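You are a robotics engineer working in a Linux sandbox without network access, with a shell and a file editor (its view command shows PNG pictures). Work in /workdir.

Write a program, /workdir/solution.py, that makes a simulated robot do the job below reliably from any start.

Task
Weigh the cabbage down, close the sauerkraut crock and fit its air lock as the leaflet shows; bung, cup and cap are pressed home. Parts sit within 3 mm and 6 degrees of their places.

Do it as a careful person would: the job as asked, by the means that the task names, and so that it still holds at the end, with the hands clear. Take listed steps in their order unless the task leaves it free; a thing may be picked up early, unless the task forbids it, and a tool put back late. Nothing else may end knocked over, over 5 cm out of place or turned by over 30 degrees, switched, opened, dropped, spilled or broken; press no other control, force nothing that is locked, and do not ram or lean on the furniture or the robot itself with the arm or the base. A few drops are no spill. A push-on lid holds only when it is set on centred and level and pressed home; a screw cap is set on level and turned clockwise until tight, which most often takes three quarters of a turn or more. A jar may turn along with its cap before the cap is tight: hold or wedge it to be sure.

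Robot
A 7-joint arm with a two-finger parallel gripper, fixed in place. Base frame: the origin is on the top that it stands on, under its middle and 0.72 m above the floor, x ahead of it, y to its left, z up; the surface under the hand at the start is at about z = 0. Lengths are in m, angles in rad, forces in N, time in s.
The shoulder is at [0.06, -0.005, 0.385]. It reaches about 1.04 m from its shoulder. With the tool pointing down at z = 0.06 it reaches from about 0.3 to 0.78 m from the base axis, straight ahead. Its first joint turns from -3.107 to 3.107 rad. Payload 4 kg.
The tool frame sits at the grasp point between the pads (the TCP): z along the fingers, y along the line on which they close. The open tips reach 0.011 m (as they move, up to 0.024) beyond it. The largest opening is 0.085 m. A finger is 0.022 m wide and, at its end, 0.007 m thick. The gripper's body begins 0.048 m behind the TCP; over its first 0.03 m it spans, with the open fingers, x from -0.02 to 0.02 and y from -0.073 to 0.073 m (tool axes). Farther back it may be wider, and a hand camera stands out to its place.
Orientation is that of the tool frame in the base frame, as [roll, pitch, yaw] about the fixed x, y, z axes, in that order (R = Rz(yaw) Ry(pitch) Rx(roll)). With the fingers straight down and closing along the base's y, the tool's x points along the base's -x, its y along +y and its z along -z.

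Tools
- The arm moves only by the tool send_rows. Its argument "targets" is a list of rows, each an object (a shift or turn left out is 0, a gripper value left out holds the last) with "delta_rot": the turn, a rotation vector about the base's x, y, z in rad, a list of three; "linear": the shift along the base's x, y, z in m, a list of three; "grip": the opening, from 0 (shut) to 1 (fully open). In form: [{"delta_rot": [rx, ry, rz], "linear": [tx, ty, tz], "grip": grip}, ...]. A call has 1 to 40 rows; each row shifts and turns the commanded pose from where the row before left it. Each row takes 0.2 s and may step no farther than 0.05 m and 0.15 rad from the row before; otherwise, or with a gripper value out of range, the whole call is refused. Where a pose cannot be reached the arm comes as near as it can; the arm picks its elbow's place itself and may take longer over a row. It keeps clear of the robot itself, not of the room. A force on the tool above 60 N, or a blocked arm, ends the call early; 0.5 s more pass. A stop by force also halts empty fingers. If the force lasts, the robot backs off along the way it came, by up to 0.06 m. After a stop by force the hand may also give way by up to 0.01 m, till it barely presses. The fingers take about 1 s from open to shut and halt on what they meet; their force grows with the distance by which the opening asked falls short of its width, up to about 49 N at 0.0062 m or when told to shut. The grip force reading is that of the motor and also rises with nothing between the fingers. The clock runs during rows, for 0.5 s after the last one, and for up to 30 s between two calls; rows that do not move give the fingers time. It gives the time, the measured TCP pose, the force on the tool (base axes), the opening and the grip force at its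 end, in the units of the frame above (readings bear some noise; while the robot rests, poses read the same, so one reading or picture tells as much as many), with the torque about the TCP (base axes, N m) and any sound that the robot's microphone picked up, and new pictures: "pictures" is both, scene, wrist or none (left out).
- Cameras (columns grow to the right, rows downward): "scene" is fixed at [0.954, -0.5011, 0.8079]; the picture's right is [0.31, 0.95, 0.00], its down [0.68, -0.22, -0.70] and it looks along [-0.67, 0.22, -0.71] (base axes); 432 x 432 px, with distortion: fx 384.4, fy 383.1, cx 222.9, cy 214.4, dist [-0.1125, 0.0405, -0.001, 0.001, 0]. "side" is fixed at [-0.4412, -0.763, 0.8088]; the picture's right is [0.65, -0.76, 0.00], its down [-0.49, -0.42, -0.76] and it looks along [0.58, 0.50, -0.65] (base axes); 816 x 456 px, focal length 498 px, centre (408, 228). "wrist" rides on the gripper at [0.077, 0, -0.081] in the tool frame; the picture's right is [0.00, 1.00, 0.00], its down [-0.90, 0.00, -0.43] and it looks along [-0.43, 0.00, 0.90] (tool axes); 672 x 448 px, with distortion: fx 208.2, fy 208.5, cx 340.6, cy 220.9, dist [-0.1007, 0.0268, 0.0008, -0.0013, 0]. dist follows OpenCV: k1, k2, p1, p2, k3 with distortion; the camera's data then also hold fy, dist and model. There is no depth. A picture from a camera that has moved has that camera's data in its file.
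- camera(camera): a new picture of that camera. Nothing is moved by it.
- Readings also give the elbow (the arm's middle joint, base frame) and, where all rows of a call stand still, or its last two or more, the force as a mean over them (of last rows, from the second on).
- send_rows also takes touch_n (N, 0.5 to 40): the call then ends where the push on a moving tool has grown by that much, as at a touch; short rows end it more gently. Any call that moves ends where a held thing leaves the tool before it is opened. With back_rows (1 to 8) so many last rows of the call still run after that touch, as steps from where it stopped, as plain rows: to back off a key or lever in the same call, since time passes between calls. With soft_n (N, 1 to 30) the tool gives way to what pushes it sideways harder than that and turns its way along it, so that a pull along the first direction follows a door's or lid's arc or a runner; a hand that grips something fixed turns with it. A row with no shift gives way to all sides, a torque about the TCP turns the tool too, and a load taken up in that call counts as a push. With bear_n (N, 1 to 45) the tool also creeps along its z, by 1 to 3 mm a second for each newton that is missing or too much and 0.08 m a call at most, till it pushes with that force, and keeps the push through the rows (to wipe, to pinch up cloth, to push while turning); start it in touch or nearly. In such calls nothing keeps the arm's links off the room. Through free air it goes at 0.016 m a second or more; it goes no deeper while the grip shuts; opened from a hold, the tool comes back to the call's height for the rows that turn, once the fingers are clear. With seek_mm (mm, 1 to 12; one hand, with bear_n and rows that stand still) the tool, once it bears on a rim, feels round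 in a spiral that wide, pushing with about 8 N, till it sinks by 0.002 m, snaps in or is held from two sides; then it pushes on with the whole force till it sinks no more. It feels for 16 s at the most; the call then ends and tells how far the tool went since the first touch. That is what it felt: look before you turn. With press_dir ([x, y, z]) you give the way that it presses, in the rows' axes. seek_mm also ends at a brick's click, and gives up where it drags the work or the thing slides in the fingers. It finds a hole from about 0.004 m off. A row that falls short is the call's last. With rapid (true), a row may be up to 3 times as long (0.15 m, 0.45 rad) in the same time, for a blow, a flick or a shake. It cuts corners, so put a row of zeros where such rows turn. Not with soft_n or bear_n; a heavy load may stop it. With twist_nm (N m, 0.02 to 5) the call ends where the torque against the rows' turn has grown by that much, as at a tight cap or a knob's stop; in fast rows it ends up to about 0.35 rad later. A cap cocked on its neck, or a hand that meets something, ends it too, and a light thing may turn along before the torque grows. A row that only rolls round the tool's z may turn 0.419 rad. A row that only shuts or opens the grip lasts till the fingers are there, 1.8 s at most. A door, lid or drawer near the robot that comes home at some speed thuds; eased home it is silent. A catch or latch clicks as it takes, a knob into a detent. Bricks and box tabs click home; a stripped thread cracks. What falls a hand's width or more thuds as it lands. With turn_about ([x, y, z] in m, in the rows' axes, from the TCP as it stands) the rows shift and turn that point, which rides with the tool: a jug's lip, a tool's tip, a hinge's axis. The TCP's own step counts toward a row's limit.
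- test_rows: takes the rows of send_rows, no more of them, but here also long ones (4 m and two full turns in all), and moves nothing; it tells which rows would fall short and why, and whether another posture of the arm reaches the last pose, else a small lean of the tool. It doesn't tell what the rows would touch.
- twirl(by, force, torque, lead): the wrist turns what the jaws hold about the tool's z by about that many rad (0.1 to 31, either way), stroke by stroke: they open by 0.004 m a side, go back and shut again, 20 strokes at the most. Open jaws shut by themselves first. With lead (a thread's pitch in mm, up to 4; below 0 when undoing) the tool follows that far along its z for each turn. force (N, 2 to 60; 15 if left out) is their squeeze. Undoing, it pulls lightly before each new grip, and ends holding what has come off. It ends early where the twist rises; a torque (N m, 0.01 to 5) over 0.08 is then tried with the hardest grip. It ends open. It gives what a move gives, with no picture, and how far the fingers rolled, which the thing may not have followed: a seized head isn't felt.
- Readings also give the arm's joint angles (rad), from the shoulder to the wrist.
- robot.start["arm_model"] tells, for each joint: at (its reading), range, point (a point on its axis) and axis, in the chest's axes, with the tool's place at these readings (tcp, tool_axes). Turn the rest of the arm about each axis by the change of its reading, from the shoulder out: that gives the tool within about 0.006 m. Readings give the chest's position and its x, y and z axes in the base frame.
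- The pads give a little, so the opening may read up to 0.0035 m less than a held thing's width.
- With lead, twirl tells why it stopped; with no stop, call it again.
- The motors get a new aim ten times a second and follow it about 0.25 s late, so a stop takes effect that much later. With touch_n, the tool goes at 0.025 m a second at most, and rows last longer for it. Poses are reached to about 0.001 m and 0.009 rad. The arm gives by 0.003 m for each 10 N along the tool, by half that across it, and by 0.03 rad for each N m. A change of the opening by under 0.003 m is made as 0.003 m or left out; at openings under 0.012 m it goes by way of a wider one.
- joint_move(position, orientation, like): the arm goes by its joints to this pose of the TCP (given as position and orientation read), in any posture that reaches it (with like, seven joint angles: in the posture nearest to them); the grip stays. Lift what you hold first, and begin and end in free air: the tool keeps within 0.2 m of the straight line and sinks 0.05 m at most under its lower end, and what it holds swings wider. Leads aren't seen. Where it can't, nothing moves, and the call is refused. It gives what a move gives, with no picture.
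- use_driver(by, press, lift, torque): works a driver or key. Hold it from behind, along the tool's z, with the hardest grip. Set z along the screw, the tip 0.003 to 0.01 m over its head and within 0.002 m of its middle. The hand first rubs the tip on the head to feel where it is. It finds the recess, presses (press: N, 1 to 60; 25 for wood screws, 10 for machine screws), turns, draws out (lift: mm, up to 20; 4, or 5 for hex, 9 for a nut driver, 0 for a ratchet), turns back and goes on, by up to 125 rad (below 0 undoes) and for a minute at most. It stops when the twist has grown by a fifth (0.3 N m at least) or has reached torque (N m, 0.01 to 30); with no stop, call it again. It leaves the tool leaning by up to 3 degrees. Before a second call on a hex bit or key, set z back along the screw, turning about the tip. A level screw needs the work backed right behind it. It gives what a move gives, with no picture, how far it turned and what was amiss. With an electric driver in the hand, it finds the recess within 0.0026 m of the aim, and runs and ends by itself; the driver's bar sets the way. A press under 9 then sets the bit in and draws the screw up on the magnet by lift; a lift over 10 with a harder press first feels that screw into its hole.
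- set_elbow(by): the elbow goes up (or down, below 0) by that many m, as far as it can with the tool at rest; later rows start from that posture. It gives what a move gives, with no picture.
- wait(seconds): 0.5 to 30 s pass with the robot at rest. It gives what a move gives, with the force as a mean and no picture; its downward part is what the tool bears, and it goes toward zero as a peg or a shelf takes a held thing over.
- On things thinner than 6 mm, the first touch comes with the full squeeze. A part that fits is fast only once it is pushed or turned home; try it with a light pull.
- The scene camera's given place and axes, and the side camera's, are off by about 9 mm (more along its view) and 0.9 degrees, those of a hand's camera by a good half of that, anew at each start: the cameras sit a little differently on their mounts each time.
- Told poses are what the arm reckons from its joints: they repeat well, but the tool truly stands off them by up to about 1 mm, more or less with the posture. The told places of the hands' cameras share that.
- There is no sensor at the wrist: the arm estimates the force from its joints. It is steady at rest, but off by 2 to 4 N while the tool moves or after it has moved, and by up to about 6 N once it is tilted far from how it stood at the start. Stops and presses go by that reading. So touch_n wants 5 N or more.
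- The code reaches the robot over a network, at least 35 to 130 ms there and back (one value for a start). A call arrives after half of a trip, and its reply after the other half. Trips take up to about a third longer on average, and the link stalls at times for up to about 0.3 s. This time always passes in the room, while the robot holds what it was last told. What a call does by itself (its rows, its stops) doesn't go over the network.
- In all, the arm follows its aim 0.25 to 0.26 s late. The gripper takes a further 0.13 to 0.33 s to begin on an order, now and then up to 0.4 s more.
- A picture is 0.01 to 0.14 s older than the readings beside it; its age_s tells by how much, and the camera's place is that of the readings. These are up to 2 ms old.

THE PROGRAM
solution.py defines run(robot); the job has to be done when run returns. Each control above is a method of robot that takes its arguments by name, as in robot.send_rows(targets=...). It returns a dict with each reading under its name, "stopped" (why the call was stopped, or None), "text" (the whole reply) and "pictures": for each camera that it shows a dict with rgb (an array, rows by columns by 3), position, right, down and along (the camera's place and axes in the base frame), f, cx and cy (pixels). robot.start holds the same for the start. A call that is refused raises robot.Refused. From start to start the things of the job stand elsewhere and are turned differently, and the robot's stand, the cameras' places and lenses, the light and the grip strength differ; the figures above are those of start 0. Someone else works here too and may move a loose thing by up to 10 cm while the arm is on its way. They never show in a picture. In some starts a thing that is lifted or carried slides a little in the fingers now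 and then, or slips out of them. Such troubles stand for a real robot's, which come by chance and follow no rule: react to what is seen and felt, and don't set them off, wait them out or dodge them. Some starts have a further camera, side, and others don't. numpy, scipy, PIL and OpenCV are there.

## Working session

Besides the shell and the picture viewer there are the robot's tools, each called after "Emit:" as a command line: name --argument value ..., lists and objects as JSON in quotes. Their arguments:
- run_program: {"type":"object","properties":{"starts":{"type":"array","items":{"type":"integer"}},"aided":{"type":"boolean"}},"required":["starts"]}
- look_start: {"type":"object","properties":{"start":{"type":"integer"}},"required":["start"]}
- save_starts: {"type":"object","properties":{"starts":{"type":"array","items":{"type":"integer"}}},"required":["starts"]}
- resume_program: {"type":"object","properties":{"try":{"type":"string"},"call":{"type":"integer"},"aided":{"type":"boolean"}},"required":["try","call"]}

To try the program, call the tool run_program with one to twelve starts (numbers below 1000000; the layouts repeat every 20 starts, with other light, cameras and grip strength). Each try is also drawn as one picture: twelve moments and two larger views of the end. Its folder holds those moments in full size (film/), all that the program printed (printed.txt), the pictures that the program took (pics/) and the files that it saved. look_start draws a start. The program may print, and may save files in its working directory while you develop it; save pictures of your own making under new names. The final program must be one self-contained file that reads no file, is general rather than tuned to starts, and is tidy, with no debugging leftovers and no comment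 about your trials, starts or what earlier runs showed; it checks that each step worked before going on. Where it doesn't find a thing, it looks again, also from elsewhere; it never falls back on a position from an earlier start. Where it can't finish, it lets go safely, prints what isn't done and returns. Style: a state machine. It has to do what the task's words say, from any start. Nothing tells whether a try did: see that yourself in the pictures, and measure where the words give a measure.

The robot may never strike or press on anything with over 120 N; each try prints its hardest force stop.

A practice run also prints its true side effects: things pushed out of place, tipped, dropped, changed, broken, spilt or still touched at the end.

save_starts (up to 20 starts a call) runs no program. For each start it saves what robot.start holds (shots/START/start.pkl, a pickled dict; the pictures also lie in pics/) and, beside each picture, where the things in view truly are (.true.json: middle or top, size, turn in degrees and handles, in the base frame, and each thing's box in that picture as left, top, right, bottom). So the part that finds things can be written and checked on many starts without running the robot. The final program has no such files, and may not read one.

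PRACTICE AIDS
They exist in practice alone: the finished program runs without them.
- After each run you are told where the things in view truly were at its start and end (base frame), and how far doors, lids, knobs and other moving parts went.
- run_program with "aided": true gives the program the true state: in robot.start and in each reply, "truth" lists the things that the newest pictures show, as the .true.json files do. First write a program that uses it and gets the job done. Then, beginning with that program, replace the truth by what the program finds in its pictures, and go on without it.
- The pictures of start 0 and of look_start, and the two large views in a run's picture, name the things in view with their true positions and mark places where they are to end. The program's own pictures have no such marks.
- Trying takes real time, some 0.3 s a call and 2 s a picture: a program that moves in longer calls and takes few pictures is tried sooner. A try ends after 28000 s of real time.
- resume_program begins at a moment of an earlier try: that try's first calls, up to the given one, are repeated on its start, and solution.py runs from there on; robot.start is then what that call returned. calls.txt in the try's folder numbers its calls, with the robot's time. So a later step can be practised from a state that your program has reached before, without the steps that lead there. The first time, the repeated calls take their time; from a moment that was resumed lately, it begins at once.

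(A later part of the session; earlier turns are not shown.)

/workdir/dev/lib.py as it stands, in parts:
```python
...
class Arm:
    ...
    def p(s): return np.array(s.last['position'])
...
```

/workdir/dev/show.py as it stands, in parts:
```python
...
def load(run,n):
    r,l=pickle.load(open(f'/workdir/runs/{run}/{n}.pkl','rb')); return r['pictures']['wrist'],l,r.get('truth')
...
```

View /workdir/start0/pics/000_scene.png

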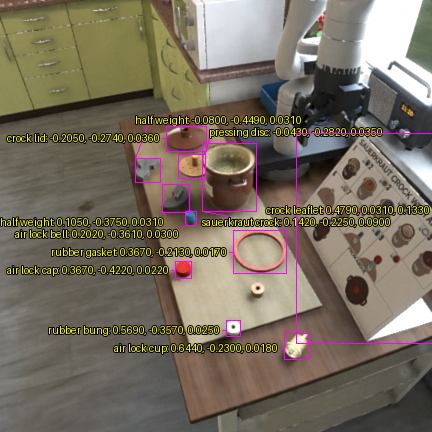

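```bash
cd /workdir && cut -c1-170 runs/005_start6/out.txt; cat runs/005_start6/printed.txt | tail -20
```

```text
board [0.3832, -0.2778, 0.0354] [1.2, -0.3, 2.2] 0.0 45.7 stopped in row 13: the force on the tool changed by as much as was asked; the commanded pose now lies on the row
zero [0.3833, -0.2779, 0.0354] [1.3, -0.4, 1.7] 0.0 45.6 None {'mean force': [1.23, -0.31, 1.79]} 14.7
up1 [0.3834, -0.2778, 0.0367] [1.3, -0.1, 1.6] 0.0 46.1 None {} 15.4
up1 [0.3835, -0.278, 0.0375] [0.1, 1.6, 1.3] 0.0 45.7 None {} 16.2
up1 [0.3834, -0.278, 0.0386] [0.2, 2.3, -0.3] 0.0 45.4 None {} 16.9
disc grip [-0.03, -0.2774, 0.0528] [-0.9, 0.3, 0.3] 0.022 56.5 None {'mean force': [-1.29, 0.35, 0.73]} 29.4
lifted [-0.0298, -0.2782, 0.3309] [-0.4, 3.0, 0.1] 0.022 55.7 None {} 31.6
    disc [([-0.03, -0.278, 0.313], 0.0, 1)]
    disc [([0.155, -0.224, 0.213], 0.0, 0)]
above [0.1552, -0.2242, 0.1651] [-0.2, 2.3, 0.0] 0.022 56.7 None {} 37.3
touch [0.1552, -0.2243, 0.1508] [0.8, -1.7, -2.0] 0.022 56.8 stopped in row 10: the force on the tool changed by as much as was asked; the commanded pose now lies on the 
    disc [([0.155, -0.224, 0.133], 0.0, 0)]
open [0.1552, -0.2244, 0.1507] [0.1, -1.5, -1.1] 0.0403 0.1 None {'mean force': [0.27, -1.67, -1.09]} 41.1
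   END disc [([0.155, -0.224, 0.133], 0.0, 0)]
weight0 grip [0.0239, -0.4104, 0.056] [-1.3, 0.8, 0.2] 0.0119 56.9 None {'mean force': [-0.59, 1.36, 0.38]} 54.8
lifted [0.0243, -0.41, 0.3306] [-0.5, 2.9, -2.5] 0.0119 56.1 None {} 57.0
    weight [([0.022, -0.415, 0.306], -23.0, 0), ([-0.192, -0.432, 0.031], 149.0, 0)]
    weight [([0.156, -0.195, 0.205], 0.0, 0), ([-0.192, -0.432, 0.031], 149.0, 0)]
above [0.1553, -0.1899, 0.1803] [-1.4, 0.9, -1.5] 0.0119 56.4 None {} 68.0
touch [0.1554, -0.191, 0.1688] [0.0, 0.2, 0.4] 0.0119 57.0 None {'out of reach, approached as far as the arm can': 'row 7 (row 7: joint 4 at its end (1 is at the shoulder
    weight [([0.156, -0.196, 0.143], 0.0, 0), ([-0.192, -0.432, 0.031], 149.0, 0)]
open [0.1556, -0.1906, 0.1687] [-0.8, 2.5, 2.3] 0.0259 0.1 None {'mean force': [-0.5, 1.36, 1.54]} 71.5
   END weight [([0.155, -0.2, 0.137], -1.0, 0), ([-0.192, -0.432, 0.031], 149.0, 0)]
weight1 grip [-0.1948, -0.4362, 0.056] [1.2, 1.0, 1.1] 0.0119 56.4 None {'mean force': [0.94, -0.09, 1.08]} 88.5
lifted [-0.1946, -0.4363, 0.3297] [-0.9, 2.6, -2.4] 0.0119 57.3 None {} 90.7
    weight [([0.155, -0.2, 0.137], -1.0, 0), ([-0.192, -0.433, 0.305], 149.0, 0)]
    weight [([0.155, -0.2, 0.137], -1.0, 0), ([0.157, -0.254, 0.205], -180.0, 0)]
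above [0.1548, -0.2584, 0.1815] [-4.3, 0.9, 14.0] 0.0119 56.4 None {} 99.8
touch [0.1552, -0.2578, 0.1808] [0.1, 0.4, -2.4] 0.0119 56.6 stopped in row 3: the force on the tool changed by as much as was asked; the commanded pose now lies on the r
    weight [([0.156, -0.198, 0.137], 0.0, 0), ([0.156, -0.253, 0.156], 180.0, 0)]
open [0.1554, -0.2578, 0.1815] [-1.5, 1.3, -1.1] 0.0263 0.1 None {'mean force': [-0.79, 1.09, -1.21]} 102.2
   END weight [([0.156, -0.198, 0.137], 0.0, 0), ([0.156, -0.255, 0.137], 180.0, 0)]
gasket grip [0.449, -0.2763, 0.036] [-1.6, 1.4, 1.8] 0.0076 56.7 None {'mean force': [-1.01, 1.21, 0.62]} 116.6
lifted [0.45, -0.2775, 0.3285] [0.4, -1.9, 0.1] 0.0076 56.7 None {} 119.4
    gasket [([0.386, -0.277, 0.31], -78.0, 0)]
    gasket [([0.155, -0.222, 0.211], -78.0, 1)]
above [0.2201, -0.2247, 0.1987] [-0.8, -0.2, -0.3] 0.0076 56.6 None {} 125.6
touch [0.22, -0.2241, 0.1908] [-1.8, 0.3, 0.6] 0.0076 56.9 stopped in row 7: the force on the tool changed by as much as was asked; the commanded pose now lies on the row
    gasket [([0.156, -0.224, 0.172], -78.0, 0)]
open [0.22, -0.2241, 0.1908] [-1.9, -0.1, -0.2] 0.0205 0.0 None {'mean force': [-2.11, -0.12, 0.02]} 128.7
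   END gasket [([0.156, -0.224, 0.167], -78.0, 0)]
lid grip [-0.1922, -0.2676, 0.0589] [-0.1, -0.1, 3.4] 0.0389 54.7 None {'mean force': [0.7, -0.05, 0.39]} 140.9
lifted [-0.1933, -0.266, 0.3293] [-1.4, 1.3, -4.1] 0.0389 55.6 None {} 143.7
    lid [([-0.193, -0.266, 0.307], -1.0, 0)]
    lid [([0.154, -0.224, 0.214], -1.0, 0)]
above [0.1545, -0.2241, 0.2278] [0.5, -0.6, -2.9] 0.0389 54.9 None {} 149.6
touch [0.1551, -0.224, 0.21] [0.9, 2.9, -3.7] 0.0389 55.3 stopped in row 12: the force on the tool changed by as much as was asked; the commanded pose now lies on the row
    lid [([0.155, -0.224, 0.187], -1.0, 0)]
open [0.1551, -0.2241, 0.21] [1.5, 2.8, -1.1] 0.0605 0.0 None {'mean force': [1.37, 2.94, -1.35]} 154.1
   END lid [([0.155, -0.224, 0.187], -1.0, 0)]
bung grip [0.1387, -0.4332, 0.0485] [-0.6, 1.4, 2.3] 0.0194 56.5 None {'mean force': [0.39, 1.63, 0.65]} 166.7
lifted [0.1393, -0.4322, 0.329] [0.0, 0.5, -0.9] 0.0194 56.9 None {} 168.7
    bung [([0.139, -0.431, 0.305], 112.0, 0)]
    bung [([0.155, -0.223, 0.24], 112.0, 0)]
above [0.1548, -0.2242, 0.2533] [-1.3, 0.2, 0.8] 0.0292 56.7 None {} 174.0
touch [0.1544, -0.2242, 0.2344] [0.1, -0.9, 0.5] 0.0295 57.2 stopped in row 13: the force on the tool changed by as much as was asked; the commanded pose now lies on the 
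    bung [([0.154, -0.223, 0.211], 112.0, 0)]
bear15 [0.1545, -0.2243, 0.2344] [-2.4, 1.5, 14.8] 0.0295 56.5 None {'mean force': [-2.16, 1.39, 14.1]} 178.8
    bung [([0.155, -0.223, 0.211], 113.0, 0)]
bear30 [0.1546, -0.2244, 0.2344] [-4.4, 2.9, 27.4] 0.0295 56.3 None {'mean force': [-4.61, 3.02, 27.99]} 180.4
    bung [([0.155, -0.223, 0.211], 113.0, 0)]
bear45 [0.1547, -0.2244, 0.2343] [-7.9, 4.8, 46.2] 0.0295 56.8 None {'mean force': [-7.41, 4.44, 43.89]} 182.1
    bung [([0.155, -0.224, 0.211], 113.0, 0)]
zero [0.1547, -0.2245, 0.2343] [-7.8, 4.6, 46.4] 0.0295 56.3 None {'mean force': [-7.79, 4.57, 46.39]} 182.9
up5 [0.155, -0.2249, 0.2343] [-3.3, 2.7, 33.5] 0.0295 56.6 None {} 183.7
up5 [0.1549, -0.2249, 0.2344] [-1.0, 1.0, 18.2] 0.0295 56.5 None {} 184.4
open [0.1549, -0.2247, 0.2344] [1.2, 0.6, -0.4] 0.0504 0.1 None {'mean force': [1.31, 0.57, -0.2]} 186.2
   END bung [([0.155, -0.224, 0.211], 113.0, 0)]
cup grip [0.5406, -0.4105, 0.0391] [-1.5, -1.3, 2.1] 0.0335 56.3 None {'mean force': [-1.63, -1.35, 2.03]} 204.7
lifted [0.5418, -0.4115, 0.3288] [-1.3, 0.1, -0.8] 0.0335 56.4 None {} 207.5
    cup [([0.539, -0.412, 0.32], 87.0, 86)]
off [-0.0033961   0.00065852  0.00857688]
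jm [0.5418, -0.4115, 0.3288] [-1.3, 0.1, -0.8] 0.0335 56.4 None {} 207.5
[-0.735, 0.81, -0.01, 0.881, -0.038, 1.396, 0.681]
    cup [([0.156, -0.223, 0.258], -64.0, 1)]
above [0.1648, -0.2188, 0.2629] [0.1, -2.8, -0.1] 0.0335 56.5 None {'the forearm leant on something, up to 23 N': '', 'hardest press of base, trunk or arm so far': '71 N'
touch [0.164, -0.2188, 0.2597] [-0.8, -1.9, 1.7] 0.0335 56.6 stopped in row 5: the force on the tool changed by as much as was asked; the commanded pose now lies on the r
    cup [([0.156, -0.223, 0.255], -64.0, 2)]
seek15 [0.1634, -0.2173, 0.2496] [-2.2, -1.4, 0.5] 0.0335 56.8 stopped in row 5: the arm was blocked (forearm on something outside); the commanded pose is now the measure
    cup [([0.155, -0.222, 0.245], -65.0, 3)]
seek30 [0.1636, -0.2168, 0.2435] [-3.8, -6.6, 3.5] 0.0335 56.4 stopped in row 5: it sank and bears again, or is held from two sides; the commanded pose is now the measure
    cup [([0.155, -0.221, 0.239], -65.0, 3)]
up [0.1639, -0.2168, 0.2459] [-3.4, -3.2, -1.1] 0.0335 56.4 None {'the forearm leant on something, up to 52 N': '', 'hardest press of base, trunk or arm so far': '73 N', 
    cup [([0.156, -0.214, 0.24], -62.0, 14)]
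touch [0.1548, -0.2246, 0.2935] [-0.7, -0.8, 0.9] 0.0 45.5 stopped in row 7: the force on the tool changed by as much as was asked; the commanded pose now lies on the row
bear [0.1569, -0.2351, 0.2862] [-4.3, -6.7, 40.6] 0.0 46.8 None {'mean force': [-2.03, -5.89, 25.38], 'heard': 'snap', 'hardest press of base, trunk or arm so far': '73 N
    cup [([0.157, -0.222, 0.235], -62.0, 0)]
bell grip [0.193, -0.3451, 0.0812] [-2.2, 3.5, 52.0] 0.0 46.2 None {'mean force': [-1.46, 3.49, 52.06], 'hardest press of base, trunk or arm so far': '73 N', 'stops so fa
lifted [0.1893, -0.335, 0.3066] [1.2, 0.1, -0.1] 0.0 45.5 None {'hardest press of base, trunk or arm so far': '73 N', 'stops so far': '3, the hardest at 70 N'} 250.6
    bell [([0.191, -0.34, 0.03], -127.0, 0)]
    bell [([0.191, -0.34, 0.03], -127.0, 0)]
above [0.1548, -0.2236, 0.3156] [-0.5, 0.3, 0.3] 0.0 45.3 None {'hardest press of base, trunk or arm so far': '73 N', 'stops so far': '3, the hardest at 70 N'} 254.5
touch [0.1549, -0.2239, 0.2911] [-1.2, 0.6, 1.8] 0.0 45.5 stopped in row 14: the force on the tool changed by as much as was asked; the commanded pose now lies on the row
    bell [([0.191, -0.34, 0.03], -127.0, 0)]
open [0.1549, -0.2239, 0.291] [-1.4, 0.8, 0.7] 0.04 0.1 None {'mean force': [-1.25, 0.69, 0.9], 'hardest press of base, trunk or arm so far': '73 N', 'stops so far': '3, 
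   END bell [([0.191, -0.34, 0.03], -127.0, 0)]
cap grip [0.3171, -0.4358, 0.0362] [-2.3, -0.3, 1.3] 0.0407 57.6 None {'mean force': [-2.05, -0.18, 0.97], 'hardest press of base, trunk or arm so far': '73 N', 'stops so
lifted [0.3181, -0.4358, 0.3299] [0.3, -1.4, 1.8] 0.0407 57.3 None {'hardest press of base, trunk or arm so far': '73 N', 'stops so far': '3, the hardest at 70 N'} 272.7
    cap [([0.318, -0.436, 0.315], 77.0, 0)]
    cap [([0.155, -0.223, 0.292], 77.0, 0)]
above [0.155, -0.224, 0.2966] [0.1, 1.4, 0.7] 0.0407 57.2 None {'hardest press of base, trunk or arm so far': '73 N', 'stops so far': '3, the hardest at 70 N'} 278.6
touch [0.1543, -0.2231, 0.282] [-0.9, 2.2, 2.5] 0.0407 56.8 stopped in row 10: the force on the tool changed by as much as was asked; the commanded pose now lies on the r
    cap [([0.154, -0.223, 0.268], 77.0, 0)]
bear15 [0.154, -0.2227, 0.2808] [-3.8, 5.3, 14.8] 0.0407 57.2 None {'mean force': [-3.43, 4.93, 12.98], 'heard': 'snap', 'hardest press of base, trunk or arm so far': '73
    cap [([0.154, -0.222, 0.266], 77.0, 0)]
bear30 [0.1541, -0.2229, 0.2804] [-5.1, 8.2, 31.1] 0.0407 57.2 None {'mean force': [-4.75, 8.08, 28.69], 'hardest press of base, trunk or arm so far': '73 N', 'stops so f
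    cap [([0.154, -0.223, 0.266], 78.0, 0)]
bear45 [0.1541, -0.2253, 0.2693] [-3.4, 4.1, 33.4] 0.0396 56.4 None {'mean force': [-4.66, 6.96, 33.2], 'hardest press of base, trunk or arm so far': '73 N', 'stops so fa
    cap [([0.154, -0.223, 0.266], 85.0, 0)]
zero [0.1542, -0.2254, 0.2693] [-3.2, 4.2, 33.6] 0.0396 56.9 None {'mean force': [-3.35, 4.02, 33.24], 'hardest press of base, trunk or arm so far': '73 N', 'stops so far
up5 [0.1541, -0.2252, 0.2693] [-2.4, 2.8, 20.0] 0.0396 56.8 None {'hardest press of base, trunk or arm so far': '73 N', 'stops so far': '3, the hardest at 70 N'} 287.8
up5 [0.154, -0.2253, 0.2694] [-2.6, 0.7, 5.5] 0.0396 56.6 None {'hardest press of base, trunk or arm so far': '73 N', 'stops so far': '3, the hardest at 70 N'} 288.6
open [0.1541, -0.2252, 0.2694] [-1.5, 1.2, -0.2] 0.0605 0.1 None {'mean force': [-1.51, 1.42, -0.17], 'hardest press of base, trunk or arm so far': '73 N', 'stops so far'
   END cap [([0.154, -0.222, 0.266], 86.0, 0)]
solution.py:111: UserWarning: Gimbal lock detected. Setting third angle to zero since it is not possible to uniquely determine all angles.
  go(A,K,[*xy,0.36],R);rep('jm');P(A.last['joint angles']);A.move([*xy,0.263],R);A.move([*xy,0.263],R);A.snap('cup_over');show('cup');rep('above')
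refused it found no way there; nothing moved
```

```bash
cd /workdir && python3 -c "
import pickle
r,l=pickle.load(open('runs/005_start6/cap_done.pkl','rb'))
print(r.keys()); print({k:v for k,v in l.items() if k not in ('truth',)}); print(r['truth'][:12]); p=r['pictures']['wrist']; print({k:v for k,v in p.items() if k!='rgb'})
"
```

```text
dict_keys(['stopped', 'text', 'taken', 'truth', 'pictures'])
{'stopped': None, 'text': "time: 292.7\nposition: [0.1552, -0.2241, 0.3301]\norientation: [3.137, 0.004, -1.569]\nwrist_force: [0.7, -0.3, 0.5]\ntorque: [-0.11, 0.05, -0.16]\nfinger_gap: 0.0853\nfinger_force: 0.0\njoint angles: [-0.962, -0.059, 0.195, 2.183, 0.017, 1.023, -0.419]\nelbow: [0.0421, 0.016, 0.8052]\njoints allow a turn about the tool's z of: [2.618, -3.491]\nchest position: [0.0001, 0.0001, 0.3847]\nchest axes: [[1.0, 0.0, 0.0], [0.0, 1.0, 0.0], [0.0, 0.0, 1.0]]\nhardest press of base, trunk or arm so far: 73 N\nstops so far: 3, the hardest at 70 N", 'time': 292.7, 'position': [0.1552, -0.2241, 0.3301], 'orientation': [3.137, 0.004, -1.569], 'wrist_force': [0.7, -0.3, 0.5], 'torque': [-0.11, 0.05, -0.16], 'finger_gap': 0.0853, 'finger_force': 0.0, 'joint angles': [-0.962, -0.059, 0.195, 2.183, 0.017, 1.023, -0.419], 'elbow': [0.0421, 0.016, 0.8052], "joints allow a turn about the tool's z of": [2.618, -3.491], 'chest position': [0.0001, 0.0001, 0.3847], 'chest axes': [[1.0, 0.0, 0.0], [0.0, 1.0, 0.0], [0.0, 0.0, 1.0]], 'hardest press of base, trunk or arm so far': '73 N', 'stops so far': '3, the hardest at 70 N', 'pictures': {}}
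[{'name': 'sauerkraut crock', 'centre': [0.155, -0.224, 0.09], 'size': [0.191, 0.152, 0.155], 'yaw': 0.0, 'tilt': 0, 'foot_top_z': [0.012, 0.167]}, {'name': 'pressing disc', 'centre': [0.154, -0.223, 0.133], 'size': [0.115, 0.115, 0.046], 'yaw': 0.0, 'tilt': 0, 'foot_top_z': [0.11, 0.156]}, {'name': 'half weight', 'centre': [0.154, -0.194, 0.137], 'size': [0.113, 0.055, 0.038], 'yaw': 1.0, 'tilt': 0, 'foot_top_z': [0.118, 0.156]}, {'name': 'half weight', 'centre': [0.155, -0.25, 0.137], 'size': [0.113, 0.055, 0.038], 'yaw': -179.0, 'tilt': 0, 'foot_top_z': [0.118, 0.156]}, {'name': 'rubber gasket', 'centre': [0.155, -0.223, 0.167], 'size': [0.139, 0.139, 0.01], 'yaw': -77.0, 'tilt': 0, 'foot_top_z': [0.162, 0.172]}, {'name': 'crock lid', 'centre': [0.154, -0.222, 0.187], 'size': [0.148, 0.148, 0.048], 'yaw': 0.0, 'tilt': 0, 'foot_top_z': [0.163, 0.211]}, {'name': 'air lock bell', 'centre': [0.191, -0.34, 0.03], 'size': [0.026, 0.026, 0.036], 'yaw': -127.0, 'tilt': 0, 'foot_top_z': [0.012, 0.048]}, {'name': 'rubber bung', 'centre': [0.154, -0.222, 0.21], 'size': [0.032, 0.032, 0.026], 'yaw': 114.0, 'tilt': 0, 'foot_top_z': [0.197, 0.223]}, {'name': 'air lock cup', 'centre': [0.154, -0.222, 0.235], 'size': [0.04, 0.038, 0.064], 'yaw': -59.0, 'tilt': 0, 'foot_top_z': [0.203, 0.267]}, {'name': 'air lock cap', 'centre': [0.154, -0.222, 0.266], 'size': [0.041, 0.041, 0.02], 'yaw': 86.0, 'tilt': 0, 'foot_top_z': [0.256, 0.276]}, {'name': 'crock board', 'centre': [0.155, -0.299, 0.017], 'size': [0.86, 0.33, 0.033], 'yaw': 0.0, 'tilt': 0, 'foot_top_z': [0.0, 0.033]}]
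{'position': array([ 0.1559, -0.3018,  0.4106]), 'right': array([-1.    , -0.0023,  0.0055]), 'down': array([3.000e-04, 9.013e-01, 4.332e-01]), 'along': array([-0.006 ,  0.4331, -0.9013]), 'f': 208.2, 'cx': 340.6, 'cy': 220.9, 'fy': 208.5, 'dist': array([-0.1007,  0.0268,  0.0008, -0.0013,  0.    ]), 'model': 'radial', 'age_s': 0.034}
```

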